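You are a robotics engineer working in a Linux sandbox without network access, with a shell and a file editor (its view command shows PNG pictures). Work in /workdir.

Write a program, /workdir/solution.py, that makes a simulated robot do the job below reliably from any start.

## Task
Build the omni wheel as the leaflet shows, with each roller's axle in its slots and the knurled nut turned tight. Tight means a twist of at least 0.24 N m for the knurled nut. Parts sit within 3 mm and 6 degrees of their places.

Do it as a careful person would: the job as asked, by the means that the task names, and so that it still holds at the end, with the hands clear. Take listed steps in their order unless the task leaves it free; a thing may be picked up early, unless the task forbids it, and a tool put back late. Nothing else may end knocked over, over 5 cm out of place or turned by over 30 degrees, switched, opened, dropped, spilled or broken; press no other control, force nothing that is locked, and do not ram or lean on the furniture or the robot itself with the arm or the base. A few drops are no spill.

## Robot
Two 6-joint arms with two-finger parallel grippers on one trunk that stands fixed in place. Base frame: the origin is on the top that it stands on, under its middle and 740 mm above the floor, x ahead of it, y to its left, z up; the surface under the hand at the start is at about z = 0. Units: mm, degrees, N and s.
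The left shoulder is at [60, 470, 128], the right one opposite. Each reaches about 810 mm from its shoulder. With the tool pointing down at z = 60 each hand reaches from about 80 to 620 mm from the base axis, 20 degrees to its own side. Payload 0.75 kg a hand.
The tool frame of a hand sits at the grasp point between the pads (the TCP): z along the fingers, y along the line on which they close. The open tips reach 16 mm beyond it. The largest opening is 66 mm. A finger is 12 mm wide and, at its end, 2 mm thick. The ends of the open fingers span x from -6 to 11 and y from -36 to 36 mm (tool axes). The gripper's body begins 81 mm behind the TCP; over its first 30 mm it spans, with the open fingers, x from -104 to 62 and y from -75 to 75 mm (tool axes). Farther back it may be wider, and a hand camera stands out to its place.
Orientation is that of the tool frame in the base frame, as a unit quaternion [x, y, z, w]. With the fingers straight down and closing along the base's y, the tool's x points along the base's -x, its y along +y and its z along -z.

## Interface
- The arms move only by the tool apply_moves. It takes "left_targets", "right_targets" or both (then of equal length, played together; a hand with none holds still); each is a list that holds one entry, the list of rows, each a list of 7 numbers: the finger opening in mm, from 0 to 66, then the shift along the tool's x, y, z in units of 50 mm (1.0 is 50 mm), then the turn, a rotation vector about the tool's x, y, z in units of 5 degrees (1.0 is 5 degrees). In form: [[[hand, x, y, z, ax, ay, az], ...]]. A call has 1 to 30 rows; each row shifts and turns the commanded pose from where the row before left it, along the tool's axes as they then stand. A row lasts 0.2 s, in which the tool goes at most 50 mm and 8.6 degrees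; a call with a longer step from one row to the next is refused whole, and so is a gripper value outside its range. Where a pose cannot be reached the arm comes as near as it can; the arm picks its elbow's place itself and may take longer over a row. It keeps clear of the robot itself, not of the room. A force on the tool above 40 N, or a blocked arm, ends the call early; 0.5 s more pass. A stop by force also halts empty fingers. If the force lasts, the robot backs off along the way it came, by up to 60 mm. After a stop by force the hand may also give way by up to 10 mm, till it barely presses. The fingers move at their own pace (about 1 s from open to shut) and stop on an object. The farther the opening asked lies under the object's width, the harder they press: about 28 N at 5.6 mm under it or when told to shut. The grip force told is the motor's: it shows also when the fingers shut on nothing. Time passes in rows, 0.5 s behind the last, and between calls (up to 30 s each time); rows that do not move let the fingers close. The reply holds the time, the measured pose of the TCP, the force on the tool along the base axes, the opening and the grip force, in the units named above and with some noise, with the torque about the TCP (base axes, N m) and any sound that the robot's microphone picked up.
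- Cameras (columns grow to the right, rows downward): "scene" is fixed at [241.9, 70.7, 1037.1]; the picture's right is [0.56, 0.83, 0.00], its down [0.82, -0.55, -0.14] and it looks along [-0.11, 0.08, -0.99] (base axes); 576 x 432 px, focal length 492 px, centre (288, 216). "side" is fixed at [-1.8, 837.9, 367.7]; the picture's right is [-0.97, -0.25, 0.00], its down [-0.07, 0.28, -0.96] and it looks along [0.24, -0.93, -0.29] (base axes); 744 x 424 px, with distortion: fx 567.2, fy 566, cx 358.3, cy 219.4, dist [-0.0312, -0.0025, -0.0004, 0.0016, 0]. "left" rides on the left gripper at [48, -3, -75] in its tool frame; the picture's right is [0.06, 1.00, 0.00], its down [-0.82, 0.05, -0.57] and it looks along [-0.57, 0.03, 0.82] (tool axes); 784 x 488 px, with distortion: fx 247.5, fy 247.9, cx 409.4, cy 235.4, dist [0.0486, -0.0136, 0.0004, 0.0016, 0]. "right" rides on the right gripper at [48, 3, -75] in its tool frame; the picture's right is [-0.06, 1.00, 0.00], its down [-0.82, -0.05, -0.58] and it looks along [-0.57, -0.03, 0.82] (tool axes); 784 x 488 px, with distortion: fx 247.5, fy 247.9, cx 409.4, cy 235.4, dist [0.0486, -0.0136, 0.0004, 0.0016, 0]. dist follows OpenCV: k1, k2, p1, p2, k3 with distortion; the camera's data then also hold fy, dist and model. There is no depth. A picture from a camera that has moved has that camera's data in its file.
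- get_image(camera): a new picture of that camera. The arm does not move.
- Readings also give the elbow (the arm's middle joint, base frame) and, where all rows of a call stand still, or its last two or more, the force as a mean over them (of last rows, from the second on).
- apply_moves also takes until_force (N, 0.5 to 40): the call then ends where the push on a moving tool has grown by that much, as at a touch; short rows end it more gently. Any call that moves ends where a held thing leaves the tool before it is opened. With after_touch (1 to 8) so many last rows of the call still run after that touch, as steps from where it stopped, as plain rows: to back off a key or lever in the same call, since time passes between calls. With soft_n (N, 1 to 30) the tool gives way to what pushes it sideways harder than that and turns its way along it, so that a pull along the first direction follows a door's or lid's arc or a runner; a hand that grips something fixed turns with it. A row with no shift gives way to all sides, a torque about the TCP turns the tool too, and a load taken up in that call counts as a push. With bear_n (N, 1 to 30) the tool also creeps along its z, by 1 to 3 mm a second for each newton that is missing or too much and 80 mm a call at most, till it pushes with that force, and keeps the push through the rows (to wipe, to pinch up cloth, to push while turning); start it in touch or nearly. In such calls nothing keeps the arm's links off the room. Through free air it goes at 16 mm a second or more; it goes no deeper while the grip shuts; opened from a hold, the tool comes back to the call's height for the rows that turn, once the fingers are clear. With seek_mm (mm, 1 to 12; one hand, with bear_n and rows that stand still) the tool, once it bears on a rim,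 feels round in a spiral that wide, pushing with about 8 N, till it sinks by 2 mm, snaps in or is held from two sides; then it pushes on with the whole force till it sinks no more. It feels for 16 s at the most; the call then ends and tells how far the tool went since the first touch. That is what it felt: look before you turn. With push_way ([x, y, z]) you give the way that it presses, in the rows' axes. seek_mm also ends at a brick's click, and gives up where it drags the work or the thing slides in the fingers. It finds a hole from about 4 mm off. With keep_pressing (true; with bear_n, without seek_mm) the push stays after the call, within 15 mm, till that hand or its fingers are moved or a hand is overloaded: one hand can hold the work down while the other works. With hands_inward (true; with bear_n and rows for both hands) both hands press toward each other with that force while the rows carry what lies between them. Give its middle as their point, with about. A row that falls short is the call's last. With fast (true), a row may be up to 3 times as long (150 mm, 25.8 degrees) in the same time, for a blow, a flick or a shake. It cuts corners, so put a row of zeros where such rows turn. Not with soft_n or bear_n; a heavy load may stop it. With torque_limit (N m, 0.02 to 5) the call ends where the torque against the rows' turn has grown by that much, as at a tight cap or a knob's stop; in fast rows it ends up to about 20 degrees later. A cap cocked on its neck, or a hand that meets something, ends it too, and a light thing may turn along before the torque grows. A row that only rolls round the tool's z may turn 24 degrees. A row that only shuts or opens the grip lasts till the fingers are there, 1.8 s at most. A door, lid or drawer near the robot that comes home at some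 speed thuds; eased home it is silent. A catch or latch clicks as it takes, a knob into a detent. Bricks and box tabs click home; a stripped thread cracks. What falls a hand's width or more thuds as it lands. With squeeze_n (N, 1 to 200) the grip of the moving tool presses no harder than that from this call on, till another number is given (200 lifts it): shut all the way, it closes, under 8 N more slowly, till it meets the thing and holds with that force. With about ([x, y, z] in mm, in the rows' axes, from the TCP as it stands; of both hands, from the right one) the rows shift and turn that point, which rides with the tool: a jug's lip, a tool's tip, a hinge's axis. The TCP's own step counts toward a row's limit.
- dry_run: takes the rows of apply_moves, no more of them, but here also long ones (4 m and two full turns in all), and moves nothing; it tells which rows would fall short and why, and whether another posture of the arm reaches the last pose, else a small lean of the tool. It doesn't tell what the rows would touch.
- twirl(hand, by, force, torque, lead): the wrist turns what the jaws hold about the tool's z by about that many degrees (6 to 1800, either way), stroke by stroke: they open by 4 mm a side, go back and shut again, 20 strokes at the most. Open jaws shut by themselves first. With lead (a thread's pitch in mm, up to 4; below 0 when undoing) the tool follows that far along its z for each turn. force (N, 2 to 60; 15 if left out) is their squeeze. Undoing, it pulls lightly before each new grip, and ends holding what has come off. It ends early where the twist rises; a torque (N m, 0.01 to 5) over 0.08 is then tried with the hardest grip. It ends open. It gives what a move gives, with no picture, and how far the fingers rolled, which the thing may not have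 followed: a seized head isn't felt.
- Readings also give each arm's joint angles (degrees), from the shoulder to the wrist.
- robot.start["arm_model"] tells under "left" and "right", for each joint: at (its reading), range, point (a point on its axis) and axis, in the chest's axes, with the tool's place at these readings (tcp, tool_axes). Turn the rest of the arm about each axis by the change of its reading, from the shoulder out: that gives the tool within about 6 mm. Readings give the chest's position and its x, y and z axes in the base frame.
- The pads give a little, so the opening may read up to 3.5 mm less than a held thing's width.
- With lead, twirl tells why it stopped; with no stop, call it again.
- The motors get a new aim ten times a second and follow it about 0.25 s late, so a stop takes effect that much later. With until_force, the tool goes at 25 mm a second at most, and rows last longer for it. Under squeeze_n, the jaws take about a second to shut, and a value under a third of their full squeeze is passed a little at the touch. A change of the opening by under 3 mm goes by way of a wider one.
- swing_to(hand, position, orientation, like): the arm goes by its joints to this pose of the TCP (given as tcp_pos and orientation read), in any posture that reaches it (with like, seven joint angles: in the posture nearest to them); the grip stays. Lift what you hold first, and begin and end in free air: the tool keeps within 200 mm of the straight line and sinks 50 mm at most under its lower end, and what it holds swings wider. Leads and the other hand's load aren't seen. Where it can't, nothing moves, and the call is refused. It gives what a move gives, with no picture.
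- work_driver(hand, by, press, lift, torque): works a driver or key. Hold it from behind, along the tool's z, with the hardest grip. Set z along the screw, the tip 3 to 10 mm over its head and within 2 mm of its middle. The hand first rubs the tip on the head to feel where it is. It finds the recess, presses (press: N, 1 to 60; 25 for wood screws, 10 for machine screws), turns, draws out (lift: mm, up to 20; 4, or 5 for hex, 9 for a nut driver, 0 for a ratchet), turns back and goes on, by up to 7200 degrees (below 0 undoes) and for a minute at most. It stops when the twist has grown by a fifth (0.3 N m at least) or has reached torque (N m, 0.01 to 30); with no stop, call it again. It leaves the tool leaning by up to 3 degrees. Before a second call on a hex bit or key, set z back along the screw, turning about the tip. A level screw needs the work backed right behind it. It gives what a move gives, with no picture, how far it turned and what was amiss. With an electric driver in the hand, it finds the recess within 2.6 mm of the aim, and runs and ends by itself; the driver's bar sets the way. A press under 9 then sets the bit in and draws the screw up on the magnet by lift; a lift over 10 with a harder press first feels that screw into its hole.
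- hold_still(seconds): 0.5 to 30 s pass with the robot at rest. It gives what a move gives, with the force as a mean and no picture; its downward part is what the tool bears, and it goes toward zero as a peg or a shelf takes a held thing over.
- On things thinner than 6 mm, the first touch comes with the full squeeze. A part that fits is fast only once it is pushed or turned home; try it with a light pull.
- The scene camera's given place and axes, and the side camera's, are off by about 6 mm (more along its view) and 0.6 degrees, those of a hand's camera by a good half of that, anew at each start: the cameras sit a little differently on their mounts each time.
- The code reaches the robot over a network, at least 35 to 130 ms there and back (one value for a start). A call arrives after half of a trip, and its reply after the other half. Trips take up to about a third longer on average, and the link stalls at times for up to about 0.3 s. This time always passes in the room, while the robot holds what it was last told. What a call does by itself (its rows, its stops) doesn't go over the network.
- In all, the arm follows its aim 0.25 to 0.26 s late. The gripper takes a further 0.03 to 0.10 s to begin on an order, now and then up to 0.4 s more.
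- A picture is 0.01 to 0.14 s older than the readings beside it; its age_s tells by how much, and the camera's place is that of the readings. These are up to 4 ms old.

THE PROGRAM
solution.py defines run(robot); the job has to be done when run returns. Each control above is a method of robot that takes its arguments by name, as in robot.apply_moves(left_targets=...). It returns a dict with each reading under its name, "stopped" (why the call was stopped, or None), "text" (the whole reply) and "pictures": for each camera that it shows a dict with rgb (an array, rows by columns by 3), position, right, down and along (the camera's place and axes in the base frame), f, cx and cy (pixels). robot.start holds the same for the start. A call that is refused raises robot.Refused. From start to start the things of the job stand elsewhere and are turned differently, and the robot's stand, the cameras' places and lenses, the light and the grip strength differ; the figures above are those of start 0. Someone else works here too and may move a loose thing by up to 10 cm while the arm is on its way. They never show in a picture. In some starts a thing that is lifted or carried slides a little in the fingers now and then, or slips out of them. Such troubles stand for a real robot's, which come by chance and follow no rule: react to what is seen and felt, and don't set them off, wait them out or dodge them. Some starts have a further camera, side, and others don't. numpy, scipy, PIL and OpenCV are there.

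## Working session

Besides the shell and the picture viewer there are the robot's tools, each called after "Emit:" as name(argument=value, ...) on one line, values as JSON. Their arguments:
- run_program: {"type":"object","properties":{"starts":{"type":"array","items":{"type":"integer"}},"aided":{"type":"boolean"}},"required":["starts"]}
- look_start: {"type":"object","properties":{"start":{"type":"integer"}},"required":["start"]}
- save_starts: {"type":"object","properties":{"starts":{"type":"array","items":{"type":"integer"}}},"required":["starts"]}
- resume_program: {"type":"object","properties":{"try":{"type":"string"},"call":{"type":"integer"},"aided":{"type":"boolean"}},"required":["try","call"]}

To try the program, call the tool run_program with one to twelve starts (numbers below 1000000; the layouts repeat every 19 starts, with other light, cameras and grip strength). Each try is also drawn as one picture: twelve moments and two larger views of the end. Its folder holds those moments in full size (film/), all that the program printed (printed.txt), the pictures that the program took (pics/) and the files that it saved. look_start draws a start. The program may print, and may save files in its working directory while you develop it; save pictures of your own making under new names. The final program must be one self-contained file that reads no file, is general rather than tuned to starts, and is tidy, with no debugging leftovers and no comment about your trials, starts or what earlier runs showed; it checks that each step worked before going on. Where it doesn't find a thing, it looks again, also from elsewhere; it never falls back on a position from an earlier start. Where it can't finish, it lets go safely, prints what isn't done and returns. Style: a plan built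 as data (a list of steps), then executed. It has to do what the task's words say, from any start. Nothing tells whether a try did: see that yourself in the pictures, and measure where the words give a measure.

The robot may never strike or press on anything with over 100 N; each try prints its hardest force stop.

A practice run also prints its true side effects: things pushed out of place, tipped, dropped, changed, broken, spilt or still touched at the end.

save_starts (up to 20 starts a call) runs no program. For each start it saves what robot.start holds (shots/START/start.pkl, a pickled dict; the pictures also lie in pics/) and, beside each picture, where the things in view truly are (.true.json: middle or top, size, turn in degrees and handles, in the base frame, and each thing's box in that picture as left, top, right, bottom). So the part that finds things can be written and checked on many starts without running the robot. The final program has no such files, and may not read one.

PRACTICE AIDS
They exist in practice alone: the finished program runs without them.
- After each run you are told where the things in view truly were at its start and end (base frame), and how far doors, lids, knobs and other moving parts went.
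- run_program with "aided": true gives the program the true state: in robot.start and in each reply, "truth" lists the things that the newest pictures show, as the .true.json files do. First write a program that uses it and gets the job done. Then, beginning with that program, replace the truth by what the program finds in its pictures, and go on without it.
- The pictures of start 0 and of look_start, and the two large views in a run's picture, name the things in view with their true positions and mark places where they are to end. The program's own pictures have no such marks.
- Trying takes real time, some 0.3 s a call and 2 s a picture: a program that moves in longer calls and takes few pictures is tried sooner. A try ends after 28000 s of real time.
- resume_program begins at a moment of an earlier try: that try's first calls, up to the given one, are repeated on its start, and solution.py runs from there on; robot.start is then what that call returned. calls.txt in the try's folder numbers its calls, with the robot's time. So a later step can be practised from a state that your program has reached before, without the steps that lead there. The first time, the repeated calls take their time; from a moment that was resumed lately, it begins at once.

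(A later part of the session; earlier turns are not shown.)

```bash
cd /workdir && cat src/a_geometry.py src/b_vision.py
```

```text
"""Builds the omni wheel of the leaflet: lower hub, six rollers, upper hub, knurled nut.

The arms' readings are some millimetres and degrees off, so every part is placed by sight:
shape models are fitted to the hand cameras' pictures, which gives each part's pose relative
to the fingers.  Lengths are in mm, angles in degrees, poses are 4 x 4 matrices.
"""
import math

import cv2
import numpy as np
from scipy.optimize import least_squares
from scipy.spatial.transform import Rotation

# ---------------------------------------------------------------------------- poses

UP = np.array([0.0, 0.0, 1.0])
DOWN = np.diag([-1.0, 1.0, -1.0])


def rx(deg):
    c, s = math.cos(math.radians(deg)), math.sin(math.radians(deg))
    return np.array([[1, 0, 0], [0, c, -s], [0, s, c]])


def ry(deg):
    c, s = math.cos(math.radians(deg)), math.sin(math.radians(deg))
    return np.array([[c, 0, s], [0, 1, 0], [-s, 0, c]])


def rz(deg):
    c, s = math.cos(math.radians(deg)), math.sin(math.radians(deg))
    return np.array([[c, -s, 0], [s, c, 0], [0, 0, 1]])


def pose(turn=None, place=(0, 0, 0)):
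    T = np.eye(4)
    if turn is not None:
        T[:3, :3] = turn
    T[:3, 3] = place
    return T


def shift(x=0.0, y=0.0, z=0.0):
    return pose(None, (x, y, z))


def inv(T):
    return pose(T[:3, :3].T, -T[:3, :3].T @ T[:3, 3])


def carry(T, points):
    return np.asarray(points) @ T[:3, :3].T + T[:3, 3]


def from_six(v):
    """Pose from a shift and a rotation vector."""
    return pose(Rotation.from_rotvec(v[3:6], degrees=True).as_matrix(), v[:3])


def to_six(T):
    return np.r_[T[:3, 3], Rotation.from_matrix(T[:3, :3]).as_rotvec(degrees=True)]


def norm(v):
    return float(np.linalg.norm(v))


def wrap(deg, period=360.0):
    return (deg + period / 2) % period - period / 2


def heading(T):
    return math.degrees(math.atan2(T[1, 0], T[0, 0]))


def tilt(T):
    return math.degrees(math.acos(min(1.0, abs(T[2, 2]))))


def flat(T, z=0.0):
    """The pose laid level at height z."""
    return pose(rz(heading(T)), (T[0, 3], T[1, 3], z))


def apart(A, B):
    """Distance between two poses as seen from above."""
    return norm(A[:2, 3] - B[:2, 3])


def ramp(values, low, high):
    return np.clip((values - low) / (high - low), 0, 1).astype(np.float32)


# ---------------------------------------------------------------------------- kinematics

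SIGN = {"left": -1.0, "right": 1.0}
UPPER_ARM, ELBOW_CRANK = math.hypot(60, 300), math.degrees(math.atan2(60, 300))
FOREARM, HAND = 300.0, 199.8
JOINT_LOW = np.array([-165.0, -100.0, 24.0, -70.0, 14.0, -168.0])
JOINT_HIGH = np.array([165.0, 66.0, 173.0, 70.0, 122.0, 168.0])


def shoulder(side):
    return np.array([60.0, -470.0 * SIGN[side], 128.0])


def chain(side, q):
    """Elbow, wrist and tool pose for six joint angles."""
    s = SIGN[side]
    swing = rz(s * q[0])
    elbow = shoulder(side) + swing @ ry(q[1] + ELBOW_CRANK)[:, 2] * UPPER_ARM
    fore = swing @ ry(q[1] + q[2])
    wrist = elbow + fore[:, 2] * FOREARM
    turn = fore @ rz(s * q[3]) @ ry(q[4]) @ rz(s * q[5])
    return elbow, wrist, pose(turn, wrist + turn[:, 2] * HAND)


def forward(side, q):
    return chain(side, q)[2]


def inverse(side, T):
    """Joint angles (elbow up) for a tool pose; beyond reach the arm comes out stretched."""
    s = SIGN[side]
    w = T[:3, 3] - T[:3, 2] * HAND - shoulder(side)
    swing = math.degrees(math.atan2(w[1], w[0]))
    c = float(np.clip((w @ w - UPPER_ARM ** 2 - FOREARM ** 2) / (2 * UPPER_ARM * FOREARM), -1, 1))
    bend = math.acos(c)
    lean = math.atan2(math.hypot(w[0], w[1]), w[2]) - math.atan2(FOREARM * math.sin(bend), UPPER_ARM + FOREARM * c)
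    lift, elbow = math.degrees(lean) - ELBOW_CRANK, math.degrees(bend) + ELBOW_CRANK
    M = (rz(swing) @ ry(lift + elbow)).T @ T[:3, :3]
    wrist = np.degrees([s * math.atan2(M[1, 2], M[0, 2]), math.acos(np.clip(M[2, 2], -1, 1)),
                        s * math.atan2(M[2, 1], -M[2, 0])])
    return np.r_[s * swing, lift, elbow, wrist]


# ---------------------------------------------------------------------------- pictures

def sample(image, uv):
    uv = np.asarray(uv, np.float32)
    return cv2.remap(image, uv[..., 0], uv[..., 1], cv2.INTER_LINEAR, borderMode=cv2.BORDER_REPLICATE)


def opened(mask, size):
    return cv2.morphologyEx(mask.astype(np.uint8), cv2.MORPH_OPEN, np.ones((size, size), np.uint8))


class Picture:
    """A picture with its lens, its camera's pose and a map for each colour of the job."""

    def __init__(self, data, camera=None):
        self.image = data["rgb"].astype(np.float32)
        self.size = np.array(self.image.shape[1::-1])
        self.focal = np.array([data["f"], data.get("fy", data["f"])])
        self.centre = np.array([data["cx"], data["cy"]])
        self.lens = np.array(data.get("dist", np.zeros(5)), float)
        if camera is None:
            axes = np.array([data["right"], data["down"], data["along"]]).T
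            camera = pose(Rotation.from_matrix(axes).as_matrix(), data["position"])
        self.camera = camera
        self.hidden = np.zeros(self.image.shape[:2], np.uint8)
        smooth = cv2.GaussianBlur(self.image, (0, 0), 0.7)
        pixels = smooth[::4, ::4].reshape(-1, 3)
        level = pixels.mean(1)
        grey = (level > 0.55 * np.percentile(level, 90)) & (np.ptp(pixels, axis=1) < 0.3 * level)
        balanced = smooth / np.median(pixels[grey] if grey.any() else pixels + 1, 0)
        red, green, blue = np.log(balanced + 0.05).transpose(2, 0, 1)
        self.light = balanced.max(2)
        colour = ramp(np.abs(blue - red), 0.2, 0.5)
        warm, yellow = ramp(red - blue, 0.25, 0.75), ramp((green - blue) - 1.15 * (red - green), -0.1, 0.2)
        self.maps = {"blue": ramp(blue - red, 0.08, 0.38), "orange": warm * (1 - yellow), "yellow": warm * yellow,
                     "black": ramp(self.light, 0.68, 0.48) * (1 - colour)}
        self.blackness = (-2.0 * np.log(self.light + 0.05) - colour).astype(np.float32)

    def pixel(self, points):
        """Pixels of points given in the camera's frame."""
        depth = np.maximum(points[..., 2], 1.0)
        x, y = points[..., 0] / depth, points[..., 1] / depth
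        r2 = x * x + y * y
        k1, k2, p1, p2, k3 = self.lens
        r = np.minimum(r2, 4.0)
        gain = 1 + r * (k1 + r * (k2 + r * k3))
        return np.stack([x * gain + 2 * p1 * x * y + p2 * (r2 + 2 * x * x),
                         y * gain + 2 * p2 * x * y + p1 * (r2 + 2 * y * y)], -1) * self.focal + self.centre

    def project(self, points):
        """Pixels of points in the room, and whether each lies in the picture."""
        local = carry(inv(self.camera), points)
        uv = self.pixel(local)
        return uv, (uv >= 0).all(-1) & (uv <= self.size - 1).all(-1) & (local[..., 2] > 5)

    def on_level(self, uv, z):
        """Where the rays of pixels meet the height z."""
        K = np.array([[self.focal[0], 0, self.centre[0]], [0, self.focal[1], self.centre[1]], [0, 0, 1]])
        xy = cv2.undistortPoints(np.asarray(uv, float).reshape(-1, 1, 2), K, self.lens).reshape(-1, 2)
        rays = np.c_[xy, np.ones(len(xy))] @ self.camera[:3, :3].T
        eye = self.camera[:3, 3]
        return eye + rays * ((z - eye[2]) / np.minimum(rays[:, 2:], -1e-3))

    def hide(self, shape, T, margin=1):
        """Leaves out of all fits what the shape covers at the pose T."""
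        self.hidden |= cv2.dilate(shape.mask(self, inv(self.camera) @ T), np.ones((2 * margin + 1,) * 2, np.uint8))


# ---------------------------------------------------------------------------- shapes

class Loft:
    """A solid spanned by rings of equally many corners, each running counter-clockwise."""

    def __init__(self, rings):
        self.corners = V = np.asarray(rings, float)
        W = np.roll(V, -1, 1)
        self.normals = np.cross(W[1:] - V[:-1], V[1:] - W[:-1])
        self.middles = (V[1:] + V[:-1] + W[1:] + W[:-1]) / 4
        self.caps = [-np.cross(V[0], W[0]).sum(0), np.cross(V[-1], W[-1]).sum(0)]

    def moved(self, T):
        return Loft(carry(T, self.corners))

    def facing(self, eye):
        return np.einsum("ijk,ijk->ij", self.normals, eye - self.middles) > 0

    def rim(self, eye):
        """Both ends of the edges that part faces turned to the eye from faces turned away."""
        V, front = self.corners, self.facing(eye)
        count = V.shape[1]
        caps = [np.full(count, normal @ (eye - V[i, 0]) > 0) for normal, i in zip(self.caps, (0, -1))]
        bands = np.vstack([caps[0], front, caps[1]])
        i, j = np.nonzero(bands[1:] != bands[:-1])
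        k, m = np.nonzero(front != np.roll(front, 1, 1))
        a, b = np.vstack([V[i, j], V[k + 1, m]]), np.vstack([V[i, (j + 1) % count], V[k, m]])
        keep = np.r_[bands[1:][i, j], front[k, m]][:, None]
        return np.where(keep, a, b), np.where(keep, b, a)

    def paint(self, picture, T, mask):
        uv = np.round(np.clip(picture.pixel(carry(T, self.corners)), -3000, 3000) * 16).astype(np.int32)
        nxt = np.roll(uv, -1, 1)
        for quad in np.stack([uv[:-1], nxt[:-1], nxt[1:], uv[1:]], 2)[self.facing(inv(T)[:3, 3])]:
            cv2.fillConvexPoly(mask, quad, 1, cv2.LINE_8, 4)
        for cap in (uv[0], uv[-1]):
            cv2.fillPoly(mask, [cap], 1, cv2.LINE_8, 4)


def ring(xy, z):
    return np.c_[xy, np.full(len(xy), z)]


def prism(xy, low, high):
    return Loft([ring(xy, low), ring(xy, high)])


def circle(radius, count=36, start=0.0):
    angles = np.radians(start + np.arange(count) * 360.0 / count)
    return radius * np.c_[np.cos(angles), np.sin(angles)]


def star(half_gap):
    """Outline of a hub from one side of the gap that opens along +x."""
    half = np.array(half_gap, float)
    start = math.asin(half[-1, 1] / HUB_RADIUS)
    angles = np.linspace(start, math.pi / 3 - start, 6)
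    sector = np.vstack([half[::-1] * [1, -1], half, HUB_RADIUS * np.c_[np.cos(angles), np.sin(angles)]])
    return np.vstack([sector @ rz(60 * k)[:2, :2].T for k in range(6)])


class Shape:
    """The solids whose outline is fitted, further ones that only hide it, and its colour."""

    def __init__(self, colour, solids, others=()):
        self.colour, self.solids, self.others = colour, list(solids), list(others)

    def mask(self, picture, T):
        """Pixels covered by the shape at the pose T in the camera's frame."""
        mask = np.zeros(picture.size[::-1], np.uint8)
        for solid in self.solids + self.others:
            solid.paint(picture, T, mask)
        return mask


HUB_RADIUS, HUB_TOP, BOLT_TOP = 61.0, 15.0, 46.0
SLOT_RADIUS, AXLE_HEIGHT = 52.0, 12.0
ROLLER_RADIUS, BOSS_RADIUS, BOSS_TOP, NUT_RADIUS, NUT_HEIGHT = 11.5, 22.0, 19.5, 17.0, 15.0
GAP = [(25.0, 8.52), (38.5, 15.83)]
SLOT = [(49.6, 15.83), (49.6, 22.7), (54.4, 22.7), (54.4, 15.83)]
ALONG_X = pose(np.array([[0.0, 0, 1], [1, 0, 0], [0, 1, 0]]))

LOWER_HUB = Shape("blue", [prism(star(GAP), 0, 10), prism(star(GAP + SLOT), 10, 14.6)],
                  [prism(circle(14, 6, 30), 14, 23), prism(circle(6.3, 16), 23, BOLT_TOP)])
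UPPER_HUB = Shape("orange", [prism(star(GAP), 0, 8.0), prism(circle(BOSS_RADIUS, 48), 8.0, 18.8)])
NUT = Shape("yellow", [prism(circle(NUT_RADIUS, 48), 0, NUT_HEIGHT)])
ROLLER = Shape("black", [Loft([ring(circle(ROLLER_RADIUS - 1.8 * t * t, 40), 15 * t)
                               for t in np.linspace(-1, 1, 7)]).moved(ALONG_X)],
               [prism(circle(2.4, 12), -22, 22).moved(ALONG_X)])
TIP = 16.0


def slot(k):
    """Where the k-th roller belongs, in the lower hub's frame."""
    return pose(rz(60 * k)) @ pose(rz(90), (SLOT_RADIUS, 0, AXLE_HEIGHT))


def with_rollers(shape, slots, z=0.0):
    """The shape, whose underside lies z above the lower hub's, as hidden by the rollers in these slots."""
    body = Loft([ring(circle(radius, 12), x) for x, radius in ((-16, 10.6), (0, 12.5), (16, 10.6))])
    seats = [shift(z=-z) @ slot(k) @ ALONG_X for k in slots]
    return Shape(shape.colour, shape.solids, shape.others + [body.moved(T) for T in seats])


def fingers(opening):
    """The fingers in the tool's frame; only their ends have a true outline."""
    tip = TIP, [(-1.93, 0), (8, 0), (8, 1.67), (-1.93, 1.67)]
    middle = -20, [(-14.7, 3.46), (12, 3.46), (15.22, 17.24), (-6.7, 17.24)]
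    root = -52, [(-28, 4), (17, 4), (22, 34), (-28, 34)]
    carriage = [(-36, 14), (21.5, 14), (21.5, 44), (-36, 44)]

    def lofts(*sections):
        return [Loft([ring((np.array(xy) + [0, opening / 2])[::side] * [1, side], z) for z, xy in sections])
                for side in (1, -1)]

    return Shape("black", lofts(middle, tip), lofts(root, middle) + lofts((-68, carriage), (-36, carriage)))


# ---------------------------------------------------------------------------- fitting shapes to pictures

def outline(picture, T, shape, spacing=2.5):
    """Points of the shape's visible outline, with their pixels and outward directions."""
    a, b = (np.vstack(part) for part in zip(*(solid.rim(inv(T)[:3, 3]) for solid in shape.solids)))
    length = np.linalg.norm(picture.pixel(carry(T, a)) - picture.pixel(carry(T, b)), axis=1)
    ends = np.cumsum(np.minimum(length, 150.0))
    marks = np.arange(spacing / 2, ends[-1], spacing)
    edge = np.searchsorted(ends, marks)
    points = b[edge] + (a - b)[edge] * ((ends[edge] - marks) / np.minimum(length[edge], 150.0))[:, None]
    uv = picture.pixel(carry(T, points))
    along = picture.pixel(carry(T, points + 0.01 * (b - a)[edge])) - uv
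    out = along[:, ::-1] * [-1, 1] / (np.linalg.norm(along, axis=1, keepdims=True) + 1e-12)

    def covered(mask, distance):
        at = np.clip(np.round(uv + distance * out).astype(int), 0, picture.size - 1)
        return mask[at[:, 1], at[:, 0]] > 0

    own = shape.mask(picture, T)
    keep = (uv > 4).all(1) & (uv < picture.size - 5).all(1) & ~covered(own, 1.8) & ~covered(own, 3.5)
    keep &= ~(covered(picture.hidden, -2.5) | covered(picture.hidden, 0) | covered(picture.hidden, 2.5))
    return points[keep], uv[keep], out[keep]


def find_edges(picture, colour, uv, out, reach):
    """How far along each direction the colour ends, and whether it was seen to end."""
    steps = np.arange(-reach - 3, reach + 3.01, 0.5)
    grid = uv[:, None] + steps[None, :, None] * out[:, None]
    across = (out[:, ::-1] * [-1, 1])[:, None]
    rgb = sum(sample(picture.image, grid + k * across) for k in (-1, 0, 1)) / 3
    slope = np.pad(np.linalg.norm(rgb[:, 2:] - rgb[:, :-2], axis=2), ((0, 0), (1, 1)))
    inside = sample(picture.maps[colour], grid)
    level = sample(picture.blackness, grid) if colour == "black" else inside
    drop = np.pad(np.minimum(level[:, :-8] - level[:, 8:], 1) * (inside[:, :-8] > 0.45), ((0, 0), (4, 4)))
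    peak = (slope >= np.roll(slope, 1, 1)) & (slope > np.roll(slope, -1, 1)) & (drop > 0.4)
    score = peak * drop * np.sqrt(np.minimum(slope, 25)) * np.exp(-0.5 * (steps / (0.8 * reach)) ** 2)
    rows, best = np.arange(len(uv)), score.argmax(1).clip(1, len(steps) - 2)
    before, top, after = (slope[rows, best + k] for k in (-1, 0, 1))
    return steps[best] + 0.25 * (before - after) / np.minimum(before - 2 * top + after, -1e-6), score[rows, best] > 0


class Fit:
    """A shape's pose in the room; how many outline points agree, what share they are, how sure the pose is."""

    def __init__(self, T, count=0, share=0.0, spread=None):
        self.pose, self.count, self.share = T, count, share
        self.spread = np.full(6, np.inf) if spread is None else spread

    def good(self, count, share):
        return self.count >= count and self.share >= share


def fit_shape(picture, shape, guess, doubt, reaches=(10, 7, 4, 3, 2), prior=None):
    """Moves the shape from the guess till its outline lies on the picture's edges.

    doubt: how far the shape may lie from the prior (else the guess), along and about its own axes.
    """
    T = inv(picture.camera) @ guess
    anchor = inv(inv(picture.camera) @ (guess if prior is None else prior))
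    stiffness = 1 / np.asarray(doubt, float) ** 2
    for reach in reaches:
        points, uv, out = outline(picture, T, shape)
        total = len(points)
        if total < 8:
            return Fit(guess)
        offset, seen = find_edges(picture, shape.colour, uv, out, reach)
        if seen.sum() < 8:
            return Fit(guess)
        points, edges, out = points[seen], (uv + out * offset[:, None])[seen], out[seen]
        noise = max(reach / 5, 0.4)
        for _ in range(4):
            uv = picture.pixel(carry(T, points))
            miss = ((edges - uv) * out).sum(1)
            J = np.stack([((picture.pixel(carry(T @ probe, points)) - uv) * out).sum(1) for probe in PROBES], 1) * 100
            weight = 1 / (noise * (1 + (miss / (1.5 * noise)) ** 2)) ** 2
            H = J.T @ (J * weight[:, None]) + np.diag(stiffness)
            T = T @ from_six(np.linalg.solve(H, J.T @ (weight * miss) - stiffness * to_six(anchor @ T)))
    count = int((np.abs(miss) < 0.9).sum())
    return Fit(picture.camera @ T, count, count / total, np.sqrt(np.diag(np.linalg.inv(H))))


PROBES = [from_six(0.01 * axis) for axis in np.eye(6)]


def best_guess(picture, shape, guess, others):
    """Of the poses `others`, all near the guess, the one whose outline best parts the colour from the rest."""
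    points, _, out = outline(picture, inv(picture.camera) @ guess, shape, 4.0)
    if not len(points):
        return guess
    uv = picture.project(np.stack([carry(T, points) for T in others]))[0]
    colour = picture.maps[shape.colour]
    return others[int((sample(colour, uv - 2.5 * out) - sample(colour, uv + 2.5 * out)).sum(1).argmax())]


def match_hub(picture, colour, z, middle, reach, blind=None):
    """Level pose and score (1 at best) of the hub outline that fits the colour best within reach of middle."""
    cell, half = 2.0, 35
    span = np.arange(-half - int(reach / cell), half + int(reach / cell) + 1) * cell
    x, y = np.meshgrid(middle[0] + span, middle[1] + span)
    floor = np.stack([x, y, np.full_like(x, z)], -1)
    uv, seen = picture.project(floor)
    if blind is not None:
        seen &= ~blind(floor)
    top = sample(picture.maps[colour], uv) * seen
    rest = (1 - top) * (1 - 0.7 * sample(picture.maps["black"], uv)) * seen
    best = (-np.inf, None)
    for yaw in range(0, 60, 4):
        inner = np.zeros((2 * half + 1,) * 2, np.uint8)
        cv2.fillPoly(inner, [np.round((star(GAP) @ rz(yaw)[:2, :2].T / cell + half) * 16).astype(np.int32)], 1, 8, 4)
        outer = cv2.circle(np.zeros_like(inner), (half, half), half, 1, -1) > cv2.dilate(inner, np.ones((3, 3)))
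        score = (cv2.matchTemplate((top - 0.5 * rest).astype(np.float32), inner.astype(np.float32), cv2.TM_CCORR)
                 - cv2.matchTemplate(top.astype(np.float32), outer.astype(np.float32), cv2.TM_CCORR)) / inner.sum()
        _, value, _, (i, j) = cv2.minMaxLoc(score)
        if value > best[0]:
            best = (value, pose(rz(yaw), (x[j + half, i + half], y[j + half, i + half], 0)))
    return best[1], best[0]
```

```bash
cd /workdir && cat src/c_arm.py dev/t_common.py dev/t_roll.py
```

```text
# ---------------------------------------------------------------------------- one arm

MOUNT = {"left": from_six([48.0, -3.1, -74.7, -28.1, -26.45, 83.6]),
         "right": from_six([48.0, 2.7, -74.0, -26.85, -28.53, 90.19])}
WIDE = 66.0
LEAD_MIDDLE = np.array([0.0, -0.8, 0.15, 0.0, -0.17, 0.0])
LEAD_PLAY = np.array([0.18, 1.15, 0.3, 0.2, 0.25, 0.2])
RESTING = np.array([0.03, 0.06, 0.05, 0.07, 0.07, 0.15])


class Setback(Exception):
    """A step did not go as meant."""


class Arm:
    """One arm with its hand camera.

    Poses given to it are true ones: the errors of the joints' readings (`offsets`) and of the
    camera's mount are learnt from pictures.  Friction holds each joint until its command leads
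    it by some angle, so long moves add these angles and fine ones are corrected as they go.
    """

    def __init__(self, robot, side):
        self.robot, self.side = robot, side
        self.mount = MOUNT[side]
        self.offsets = np.zeros(6)
        self.read(robot.start)
        self.restart()
        self.grip = min(self.opening, WIDE)

    def read(self, reply):
        """Takes the readings; the TCP's reading refines the coarser ones of the joints."""
        self.reply = reply
        self.told = pose(Rotation.from_quat(reply[self.side + "_orientation"]).as_matrix(),
                         reply[self.side + "_tcp_pos"])
        q = np.delete(np.array(reply[self.side + "_joint angles"], float), 2)
        place = forward(self.side, q)[:3, 3]
        J = np.stack([forward(self.side, q + 0.01 * e)[:3, 3] - place for e in np.eye(6)], 1) * 100
        self.q = q + np.linalg.pinv(J) @ (self.told[:3, 3] - place)
        self.opening = reply[self.side + "_opening"]
        self.force = np.array(reply[self.side + "_ft_force"], float)
        self.torque = np.array(reply[self.side + "_ft_torque"], float)

    def restart(self):
        """After a stop the robot takes the measured pose as the commanded one."""
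        self.command = self.told
        self.aim = self.q.copy()

    @property
    def pose(self):
        return forward(self.side, self.q + self.offsets)

    def joints(self, T):
        return inverse(self.side, T) - self.offsets

    def look(self):
        data = self.robot.get_image(camera=self.side)["pictures"][self.side]
        picture = Picture(data, self.pose @ self.mount)
        picture.hide(fingers(self.opening), self.pose)
        return picture

    def rows(self, aims):
        """Rows that lead the commanded pose through these joint angles."""
        rows = []
        for aim in aims:
            start = self.command
            whole = to_six(inv(start) @ forward(self.side, aim))
            parts = max(1, math.ceil(norm(whole[:3]) / 48), math.ceil(norm(whole[3:]) / 8.4))
            for k in range(1, parts + 1):
                T = start @ from_six(whole * k / parts)
                step = to_six(inv(self.command) @ T)
                rows.append([float(self.grip)] + (step[:3] / 50).tolist() + (step[3:] / 5).tolist())
                self.command = T
            self.aim = np.array(aim)
        return rows

    def play(self, rows, **options):
        """Sends rows; returns why they were stopped, if they were."""
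        for i in range(0, len(rows), 30):
            self.read(self.robot.apply_moves(**{self.side + "_targets": [rows[i:i + 30]]}, **options))
            if self.reply["stopped"]:
                self.restart()
                return self.reply["stopped"]
        return None

    def still(self, count=1):
        return [[float(self.grip)] + [0.0] * 6 for _ in range(count)]

    def set_grip(self, opening, **options):
        self.grip = opening
        return self.play(self.still(), **options)

    def follow(self, path, **options):
        """Moves through joint angles, one to a row, leading each joint by its friction."""
        path = np.vstack([self.q, path])
        lead, aims = self.aim - self.q, []
        for i in range(1, len(path)):
            ahead = path[min(i + 2, len(path) - 1)] - path[i - 1]
            resting = np.clip(lead, LEAD_MIDDLE - LEAD_PLAY, LEAD_MIDDLE + LEAD_PLAY)
            wanted = np.where(np.abs(ahead) > RESTING, LEAD_MIDDLE + np.sign(ahead) * LEAD_PLAY, resting)
            if i == 1 and np.abs(wanted - lead).max() > 0.5:
                aims += [path[0] + lead + (wanted - lead) * part for part in (0.6, 0.9)]
            lead = wanted
            aims.append(path[i] + lead)
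        return self.play(self.rows(aims), **options)

    def line(self, start, target, step):
        """Joint angles along the straight way between two poses."""
        whole = to_six(inv(start) @ target)
        count = max(1, math.ceil(norm(whole[:3]) / step), math.ceil(norm(whole[3:]) / min(step, 8.0)))
        return np.array([self.joints(start @ from_six(whole * k / count)) for k in range(1, count + 1)])

    def glide(self, target, step=40.0, **options):
        """A straight move."""
        return self.follow(self.line(self.pose, target, step), **options)

    def nudge(self, target, step=2.0, gain=1.0, **options):
        """A short slow move that leaves the joints' leads as they are; sideways it goes only by gain."""
        start = self.pose
        target = target.copy()
        target[:2, 3] = start[:2, 3] + gain * (target[:2, 3] - start[:2, 3])
        return self.play(self.rows(self.line(start, target, step) + self.aim - self.q), **options)

    def descend(self, target, heights):
        """Comes down to the target by way of these heights above it, mending the miss at each."""
        for i, height in enumerate(heights):
            stopped = self.nudge(shift(z=height) @ target, gain=0.7 if i else 1.0)
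            if stopped:
                return stopped
        return None

    def calibrate_mount(self):
        """Finds how the camera sits from the open fingers' ends."""
        picture, tool, shape = self.look(), self.pose, fingers(self.opening)
        picture.hidden[:] = 0
        picture.hide(Shape("black", shape.others), tool, 12)
        others = [tool @ pose(None, self.mount[:3, :3] @ (x, y, z)) for z in np.arange(-12, 12.1, 3)
                  for x in np.arange(-9, 9.1, 1) for y in np.arange(-9, 9.1, 1)]
        guess = best_guess(picture, shape, tool, others)
        fit = fit_shape(picture, shape, guess, (4, 4, 5, 0.3, 0.3, 0.3), (6, 4, 3, 2), tool)
        if fit.good(90, 0.7):
            self.mount = inv(fit.pose) @ picture.camera
        return fit.good(90, 0.7)

    def calibrate_joints(self, views):
        """Finds the joints' offsets from (readings, pose in the tool's frame) of one hub at rest on the table."""
        first = forward(self.side, views[-1][0] + self.offsets) @ views[-1][1]

        def misses(x):
            hub = inv(flat(first) @ from_six([x[6], x[7], 0, 0, 0, x[8]]))
            rows = [to_six(hub @ forward(self.side, q + x[:6]) @ seen) for q, seen in views]
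            for row in rows:
                row[5] = wrap(row[5], 60)
            return np.r_[(np.array(rows) / (0.3, 0.3, 0.25, 0.6, 0.6, 0.15)).ravel(), x[:6] / (1, 0.7, 0.8, 3, 2, 3.5)]

        solved = least_squares(misses, np.r_[self.offsets, 0, 0, 0])
        self.offsets = solved.x[:6]
        return float(np.abs(solved.fun[:-6]).max())


import pickle
np.set_printoptions(precision=2, suppress=True, linewidth=170)
LOG = []
def park(A): A.glide(pose(rz(SIGN[A.side]*20) @ DOWN, (280, -SIGN[A.side]*400, 230)))
def see_hub(A, shape, near, reach=60):
    pic = A.look()
    g, score = match_hub(pic, shape.colour, 14 if shape.colour == 'blue' else 8, near, reach)
    return fit_shape(pic, shape, g, (15, 15, 15, 6, 6, 6), (14, 10, 7, 4, 3, 2))
def ok(A, T):
    q = A.joints(T); return (q > JOINT_LOW).all() and (q < JOINT_HIGH).all()
def calibrate(A, c):
    s = SIGN[A.side]
    A.glide(pose(rz(s*40) @ DOWN, (220, -s*140, 170)))
    print('mount', A.calibrate_mount(), to_six(A.mount))
    rad = np.array([c[0], c[1], 0]) - shoulder(A.side) * [1, 1, 0]; az = math.degrees(math.atan2(rad[1], rad[0]))
    views = []
    for yaw, h, dx, dy in ((-90, 140, 0, -90), (-90, 140, 0, 40), (0, 150, 0, 90), (0, 150, 0, -90), (90, 140, 0, 0), (0, 80, 0, 0)):
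        T = pose(rz(az + yaw) @ DOWN, (c[0], c[1], h)) @ shift(dx, dy, 0)
        if not ok(A, T): continue
        A.glide(T); A.play(A.still())
        f = see_hub(A, with_rollers(LOWER_HUB, range(6)), c)
        if f.good(60, .6): views.append((A.q.copy(), inv(A.pose) @ f.pose))
        if views: w = A.calibrate_joints(views)
        print(f.count, round(f.share, 2), round(w, 1), A.offsets)
    return flat(forward(A.side, views[-1][0] + A.offsets) @ views[-1][1])
def see_roller(A, near):
    pic = A.look()
    best = None
    for yaw in range(0, 180, 30):
        g = pose(rz(yaw), (near[0], near[1], ROLLER_RADIUS))
        g = best_guess(pic, ROLLER, g, [shift(x, y) @ g for x in range(-20, 21, 2) for y in range(-20, 21, 2)])
        f = fit_shape(pic, ROLLER, g, (10, 10, 4, .01, 2, 30), (10, 7, 4, 3, 2))
        if best is None or f.count > best.count: best = f
    return best
def sync(A):
    T = A.told
    A.read(A.robot.swing_to(hand=A.side, position=T[:3, 3].tolist(), orientation=Rotation.from_matrix(T[:3, :3]).as_quat().tolist()))
    A.command = T; A.aim = inverse(A.side, T)
def snap(A, tag, extra=None, cam=None):
    cam = cam or A.side
    r = A.robot.get_image(camera=cam)
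    LOG.append((tag, cam, r['pictures'][cam], A.pose, A.mount, A.opening, extra, r.get('truth')))
    pickle.dump(LOG, open('log.pkl', 'wb'))
    return {t['name']: (t['centre'], t['yaw'], t['tilt']) for t in r.get('truth', []) if t['name'] in ('lower hub', 'upper hub', 'knurled nut')}
def turned(A, T, period):
    return min((T @ pose(rz(a)) for a in range(0, 360, period)), key=lambda t: abs(A.joints(t)[5]))
def news(A):
    return [l for l in A.reply['text'].split('\n') if not l.startswith(('left_', 'right_', 'chest', 't:', 'left joints', 'right joints'))], A.reply['stopped']
def run(robot):
    th = {}
    for t in robot.start['truth']: th.setdefault(t['name'], []).append(t)
    L, R = Arm(robot, 'left'), Arm(robot, 'right')
    park(L); park(R)
    A = L
    hub = calibrate(A, th['lower hub'][0]['centre'])
    print('hub', hub[:3, 3], heading(hub))
    def snap(tag, extra=None):
        r = robot.get_image(camera=A.side)
        LOG.append((tag, A.side, r['pictures'][A.side], A.pose, A.mount, A.opening, extra, r.get('truth')))
        pickle.dump(LOG, open('log.pkl', 'wb'))
    def facing(T):
        return min((T, T @ pose(rz(180))), key=lambda t: abs(A.joints(t)[5]))
    for k, t in enumerate(th['roller']):
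        c = t['centre']
        A.glide(shift(z=120 - A.pose[2, 3]) @ A.pose)
        T = facing(pose(rz(t['yaw']) @ DOWN, (c[0], c[1], 70)))
        A.glide(shift(z=50) @ T); A.glide(T, 10)
        f = see_roller(A, c)
        print('roller', c, t['yaw'], f.pose[:3, 3], round(heading(f.pose), 1), f.count, round(f.share, 2))
        G = facing(flat(f.pose, ROLLER_RADIUS) @ pose(DOWN)) @ shift(-3, 0, -7.5)
        A.grip = 40
        A.descend(G, (28, 14, 5, 0))
        print(' at grasp', to_six(inv(G) @ A.pose), A.force)
        A.set_grip(16)
        print(' shut', A.opening, A.reply[A.side + '_grasp_force'], to_six(inv(G) @ A.pose))
        rel = inv(A.pose) @ flat(f.pose, ROLLER_RADIUS)
        A.glide(shift(z=25) @ A.pose, 5)
        A.glide(shift(z=75 - A.pose[2, 3]) @ A.pose)
        snap('held', rel)
        S = hub @ pose(rz(60*k)) @ pose(rz(90), (SLOT_RADIUS, 0, AXLE_HEIGHT))
        P = facing(S @ pose(DOWN)) @ shift(-3, 0, -7.5)
        A.glide(shift(z=55) @ P); A.descend(P, (40, 28))
        snap('hover', (rel, hub))
        pic = A.look()
        h = fit_shape(pic, LOWER_HUB, hub, (3, 3, 1, .5, .5, 3), (10, 7, 4, 3, 2), pic.black_things())
        print(' hub', to_six(inv(hub) @ h.pose), h.count, round(h.share, 2), h.spread)
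        hub = flat(h.pose)
        S = hub @ pose(rz(60*k)) @ pose(rz(90), (SLOT_RADIUS, 0, AXLE_HEIGHT))
        P = facing(S @ pose(DOWN)) @ shift(-3, 0, -7.5)
        for height in (21, 15, 9, 4, 0.5):
            A.nudge(shift(z=height) @ P, gain=.7)
            print('  ', height, to_six(inv(P) @ A.pose), A.force)
        snap('in', (rel, hub))
        A.set_grip(31)
        snap('open', (rel, hub))
        A.glide(shift(z=25) @ A.pose, 3)
        print(' up', to_six(inv(P) @ A.pose))
        A.grip = 66
        A.glide(shift(z=35) @ A.pose)
        snap('after', (rel, hub))
    park(A)
    A.glide(pose(DOWN, (700, 300, 230)))
    print(A.reply['stopped'], A.reply['text'][:600])
```

```bash
cd /workdir && cat dev/t_top.py dev/t_nut.py dev/t_state.py dev/u.py dev/mont.py build.py; cat shots/4/pics/*scene*.true.json | head -80; ls shots/4/pics
```

```text
def run(robot):
    L, R = Arm(robot, 'left'), Arm(robot, 'right')
    A = R
    sync(L); sync(R)
    hub = calibrate(A, (323, 8))
    print('hub', hub[:3, 3], heading(hub))
    A.glide(turned(A, pose(DOWN, (310, -191, 130)), 10)); A.glide(shift(z=-40) @ A.pose, 10)
    f = see_hub(A, UPPER_HUB, (310, -191))
    print('upper', f.pose[:3, 3], f.count, f.share)
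    U = flat(f.pose)
    G = turned(A, U @ pose(DOWN, (0, 0, 10.5 + TIP)), 60) @ shift(-2)
    A.grip = 60
    A.descend(G, (28, 14, 5, 0))
    A.set_grip(36)
    rel = inv(A.pose) @ U
    A.glide(shift(z=25) @ A.pose, 5); A.glide(shift(z=45) @ A.pose)
    pic = A.look()
    h = fit_shape(pic, UPPER_HUB, A.pose @ rel, (3, 3, 2, 3, 3, 3))
    print('held', to_six(inv(A.pose @ rel) @ h.pose), h.count, h.share, h.spread)
    rel = inv(A.pose) @ h.pose
    snap(A, 'held', rel, 'side')
    P = min((hub @ pose(rz(a), (0, 0, HUB_TOP)) @ inv(rel) for a in range(0, 360, 60)), key=lambda t: abs(A.joints(t)[5]))
    A.glide(shift(z=62) @ P); A.descend(P, (48, 40))
    pic = A.look(); pic.hide(UPPER_HUB, A.pose @ rel, 2)
    h = fit_shape(pic, with_rollers(LOWER_HUB, range(6)), hub, (3, 3, 1, .5, .5, 3))
    print(' hub', to_six(inv(hub) @ h.pose), h.count, round(h.share, 2), h.spread)
    snap(A, 'hover', (rel, hub))
    for height in (35, 31, 27, 22, 14, 7, 2, 0):
        A.nudge(shift(z=height) @ P, gain=.7)
        print('  ', height, to_six(inv(P) @ A.pose), A.force)
        if height in (22, 0): print(snap(A, 'down', (rel, hub)))
    A.set_grip(58)
    A.glide(shift(z=25) @ A.pose, 3); A.grip = 66; A.glide(shift(z=35) @ A.pose)
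    print(snap(A, 'after', (rel, hub))); snap(A, 'after', None, 'side')
    A.glide(turned(A, pose(DOWN, (313, -312, 110)), 10)); A.glide(shift(z=-40) @ A.pose, 10)
    pic = A.look()
    g = pose(None, (313, -312, 0))
    g = best_guess(pic, NUT, g, [shift(x, y) @ g for x in range(-30, 31, 2) for y in range(-30, 31, 2)])
    f = fit_shape(pic, NUT, g, (10, 10, 3, .5, .5, .01))
    print('nut', f.pose[:3, 3], f.count, f.share)
    N = flat(f.pose)
    G = turned(A, N @ pose(DOWN, (0, 0, 3 + TIP)), 10)
    A.grip = 50
    A.descend(G, (28, 14, 5, 0))
    A.set_grip(26)
    rel = inv(A.pose) @ N
    A.glide(shift(z=25) @ A.pose, 5); A.glide(shift(z=45) @ A.pose)
    pic = A.look()
    h = fit_shape(pic, NUT, A.pose @ rel, (3, 3, 2, 3, 3, .01))
    print('held', A.opening, to_six(rel), to_six(inv(A.pose @ rel) @ h.pose), h.count, h.share, h.spread)
    rel = inv(A.pose) @ h.pose
    P = turned(A, hub @ pose(DOWN, (0, 0, BOLT_TOP + rel[2, 3])), 10)
    A.glide(shift(z=35) @ P); A.descend(P, (22, 14))
    pic = A.look(); pic.hide(NUT, A.pose @ rel, 2)
    h = fit_shape(pic, with_rollers(UPPER_HUB, range(6), HUB_TOP), hub @ shift(z=HUB_TOP), (3, 3, 1, .5, .5, 3))
    print(' wheel', to_six(inv(hub) @ h.pose), h.count, round(h.share, 2), h.spread)
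    snap(A, 'hover', (rel, hub))
    P = turned(A, flat(h.pose) @ pose(DOWN, (0, 0, BOLT_TOP + rel[2, 3])), 10) 
    P = P @ shift(-rel[0, 3], -rel[1, 3])
    for height in (8, 4, 2):
        A.nudge(shift(z=height) @ P, gain=.7)
        print('  ', height, to_six(inv(P) @ A.pose), A.force)
    snap(A, 'hover', (rel, hub))
    print('ARM', repr(A.mount.tolist()), repr(A.offsets.tolist()), repr(hub.tolist()), repr(A.command.tolist()))
    pickle.dump((A.mount, A.offsets, hub, A.command, P, rel), open('state.pkl', 'wb'))
def run(robot):
    A = Arm(robot, 'right')
    A.mount, A.offsets, hub, A.command, P, rel = [np.array(x) for x in STATE]
    A.aim = inverse(A.side, A.command); A.grip = 26
    def show(tag, pic=True):
        d = A.pose[:3, 3] - P[:3, 3]
        print(tag, round(A.reply['t']), d, round(A.q[5], 1), A.force, A.torque[2], A.opening, A.reply['right_grasp_force'], news(A))
        if pic: print('    ', list(snap(A, tag).values()))
    def roll(deg, per, **o):
        n = math.ceil(abs(deg) / per)
        A.command = A.command @ pose(rz(deg)); A.aim = A.aim + [0, 0, 0, 0, 0, SIGN[A.side] * deg]
        return A.play([[float(A.grip), 0, 0, 0, 0, 0, deg / n / 5]] * n, **o)
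    A.play(A.still(5), bear_n=5); show('bear')
    for i in range(9):
        st = roll(150 - A.q[5], 24, bear_n=6, torque_limit=0.15); show('turn')
        if st: break
        A.set_grip(44); show('open', False)
        roll(-150 - A.q[5], 24); show('back', False)
        A.set_grip(26); show('shut', False)
    pickle.dump((A.mount, A.offsets, hub, A.command, P, rel), open('state.pkl', 'wb'))
STATE = [[[-0.059409486571564286, -0.8155935750803511, -0.5755672273444306, 50.226866825253836], [0.9982261399397251, -0.05078285887284422, -0.03107530829674178, 0.8967087165654846], [-0.003884127487603201, -0.5763924197388031, 0.8171638097843701, -81.6866559912431], [0.0, 0.0, 0.0, 1.0]], [-1.4915589837655886e-05, 0.4685803922138041, -0.6835535158110855, -4.115061336711878, -0.4873069202806777, -5.728596696078409], [[0.9340045596050784, -0.35726108469426593, 0.0, 336.77865919762667], [0.35726108469426593, 0.9340045596050784, 0.0, -0.5720482285899529], [0.0, 0.0, 1.0, 0.0], [0.0, 0.0, 0.0, 1.0]], [[-0.5787452598117078, -0.8139886580337362, -0.04976332824398451, 322.2345357103469], [-0.8154185240881114, 0.5766972548644633, 0.05012890190058347, 5.404756843765703], [-0.012105982795535594, 0.06958980402495095, -0.9975022327575627, 82.94977583565273], [0.0, 0.0, 0.0, 1.0]], [[-0.4840045631814044, -0.8750654734473174, 0.0, 336.2264417211685], [-0.8750654734473173, 0.48400456318140445, 0.0, -1.703344294941026], [0.0, 0.0, -1.0, 66.70022518065298], [0.0, 0.0, 0.0, 1.0]], [[-0.7682951109447511, -0.6400351224108496, 0.008812750928149855, -1.2073014233544441], [-0.6400851093224048, 0.7682890110475162, -0.00480086735441982, -0.05451873022803966], [-0.003698015970331949, -0.009329393557971915, -0.9999496422789106, 20.70022518065298], [0.0, 0.0, 0.0, 1.0]]]
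import sys, pickle, glob, json, time
sys.path.insert(0,'/workdir/dev')
from lib import *
np.set_printoptions(precision=2, suppress=True, linewidth=190)
def draw(pic, items, sc=2, crop=None, gamma=0.8):
    im = (255*(pic.image/255.)**gamma).astype(np.uint8)[..., ::-1].copy()
    im = cv2.resize(im, None, fx=sc, fy=sc, interpolation=cv2.INTER_CUBIC)
    cols=[(0,255,0),(0,0,255),(255,255,0),(255,0,255),(0,255,255)]
    for k,it in enumerate(items):
        shape, T = it[:2]
        p, uv, out = outline(pic, inv(pic.camera)@T, shape)
        for u in uv: cv2.circle(im, tuple(np.round(((u+.5)*sc-.5)).astype(int)), 0 if sc<3 else 1, cols[k%5], -1)
    if crop: im = im[crop[1]*sc:crop[3]*sc, crop[0]*sc:crop[2]*sc]
    return im
def tile(ims, cols):
    h=max(i.shape[0] for i in ims); w=max(i.shape[1] for i in ims)
    ims=[np.pad(i,((0,h-i.shape[0]),(0,w-i.shape[1]),(0,0))) for i in ims]
    while len(ims)%cols: ims.append(ims[0]*0)
    return np.vstack([np.hstack(ims[i:i+cols]) for i in range(0,len(ims),cols)])
def truth(st):
    th={}
    for f in glob.glob(f'/workdir/shots/{st}/pics/*.true.json'):
        for t in json.load(open(f))['things']: th[(t['name'],tuple(t['centre']))]=t
    return list(th.values())
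import sys, cv2, numpy as np
# usage: mont.py out cols scale [x0,y0,x1,y1] files...
out, cols, sc = sys.argv[1], int(sys.argv[2]), float(sys.argv[3]); fs = sys.argv[4:]
crop=None; gamma=1
while fs[0][0] in 'cg' and fs[0][1]=='=':
    if fs[0][0]=='c': crop=[int(v) for v in fs[0][2:].split(',')]
    else: gamma=float(fs[0][2:])
    fs=fs[1:]
ims=[]
for f in fs:
    im=cv2.imread(f)
    if crop: im=im[crop[1]:crop[3],crop[0]:crop[2]]
    if gamma!=1: im=(255*(im/255.)**gamma).astype(np.uint8)
    im=cv2.resize(im,None,fx=sc,fy=sc,interpolation=cv2.INTER_CUBIC if sc>1 else cv2.INTER_AREA)
    cv2.putText(im,f.split('/')[-1][:-4],(3,14),0,.5,(0,255,0),1); ims.append(im)
h=max(i.shape[0] for i in ims); w=max(i.shape[1] for i in ims)
ims=[np.pad(i,((0,h-i.shape[0]),(0,w-i.shape[1]),(0,0))) for i in ims]
while len(ims)%cols: ims.append(ims[0]*0)
cv2.imwrite(out,np.vstack([np.hstack(ims[i:i+cols]) for i in range(0,len(ims),cols)]))
import sys, glob
parts = sorted(glob.glob('src/*.py'))
extra = sys.argv[1:]
if extra and extra[0].startswith('upto='):
    parts = [p for p in parts if p[4] <= extra[0][5]]; extra = extra[1:]
text = ''.join(open(p).read() for p in parts + extra)
open('solution.py', 'w').write(text.rstrip('\n') + '\n')
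open('dev/lib.py', 'w').write(''.join(open(p).read() for p in sorted(glob.glob('src/*.py'))))
{"time_s": 0.0, "things": [{"name": "lower hub", "centre": [323.0, 7.0, 23.0], "size": [118.0, 122.0, 46.0], "yaw": 22.0, "tilt": 0, "foot_top_z": [0.0, 46.0], "box": [284, 215, 337, 269]}, {"name": "roller", "centre": [93.0, 149.0, 12.0], "size": [44.0, 23.0, 23.0], "yaw": 86.0, "tilt": 0, "foot_top_z": [0.0, 23.0], "box": [192, 204, 203, 222]}, {"name": "roller", "centre": [336.0, 121.0, 12.0], "size": [44.0, 23.0, 23.0], "yaw": -11.0, "tilt": 0, "foot_top_z": [0.0, 23.0], "box": [292, 189, 311, 199]}, {"name": "roller", "centre": [191.0, 48.0, 12.0], "size": [44.0, 23.0, 23.0], "yaw": 12.0, "tilt": 0, "foot_top_z": [0.0, 23.0], "box": [242, 235, 259, 249]}, {"name": "roller", "centre": [345.0, 355.0, 12.0], "size": [44.0, 23.0, 23.0], "yaw": 32.0, "tilt": 0, "foot_top_z": [0.0, 23.0], "box": [268, 94, 280, 109]}, {"name": "roller", "centre": [203.0, 359.0, 12.0], "size": [44.0, 23.0, 23.0], "yaw": -53.0, "tilt": 0, "foot_top_z": [0.0, 23.0], "box": [210, 110, 226, 124]}, {"name": "roller", "centre": [424.0, 209.0, 12.0], "size": [44.0, 23.0, 23.0], "yaw": -71.0, "tilt": 0, "foot_top_z": [0.0, 23.0], "box": [319, 141, 333, 155]}, {"name": "upper hub", "centre": [310.0, -191.0, 10.0], "size": [118.0, 122.0, 20.0], "yaw": -37.0, "tilt": 0, "foot_top_z": [0.0, 20.0], "box": [305, 311, 360, 355]}, {"name": "knurled nut", "centre": [313.0, -312.0, 8.0], "size": [34.0, 34.0, 15.0], "yaw": 82.0, "tilt": 0, "foot_top_z": [0.0, 15.0], "box": [343, 373, 358, 389]}, {"name": "roller holder", "centre": [305.0, 230.0, 10.0], "size": [132.0, 128.0, 21.0], "yaw": -90.0, "tilt": 0, "foot_top_z": [0.0, 21.0], "box": [241, 123, 309, 189]}, {"name": "leaflet", "centre": [587.0, 16.0, 133.0], "size":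 [420.0, 193.0, 265.0], "yaw": -85.0, "tilt": 0, "foot_top_z": [0.0, 265.0], "box": [344, 71, 523, 305]}, {"name": "parts bin", "centre": [590.0, 500.0, 63.0], "size": [150.0, 235.0, 125.0], "yaw": -90.0, "tilt": 0, "foot_top_z": [0.0, 125.0], "handles": [[476.0, 500.0, 65.0]], "box": [300, 0, 418, 60]}]}000_left.json
000_left.png
000_left.true.json
000_right.json
000_right.png
000_right.true.json
000_scene.json
000_scene.png
000_scene.true.json
000_side.json
000_side.png
000_side.true.json
```

```bash
cd /workdir && mkdir -p v && python3 dev/mont.py v/scenes_a.png 4 0.8 $(for i in 0 1 2 3 4 5 6 7 8 9 10 11; do ls shots/$i/pics/*scene.png; done) && python3 dev/mont.py v/scenes_b.png 4 0.8 $(for i in 12 13 14 15 16 17 18; do ls shots/$i/pics/*scene.png; done)
```

```text
(no output)
```

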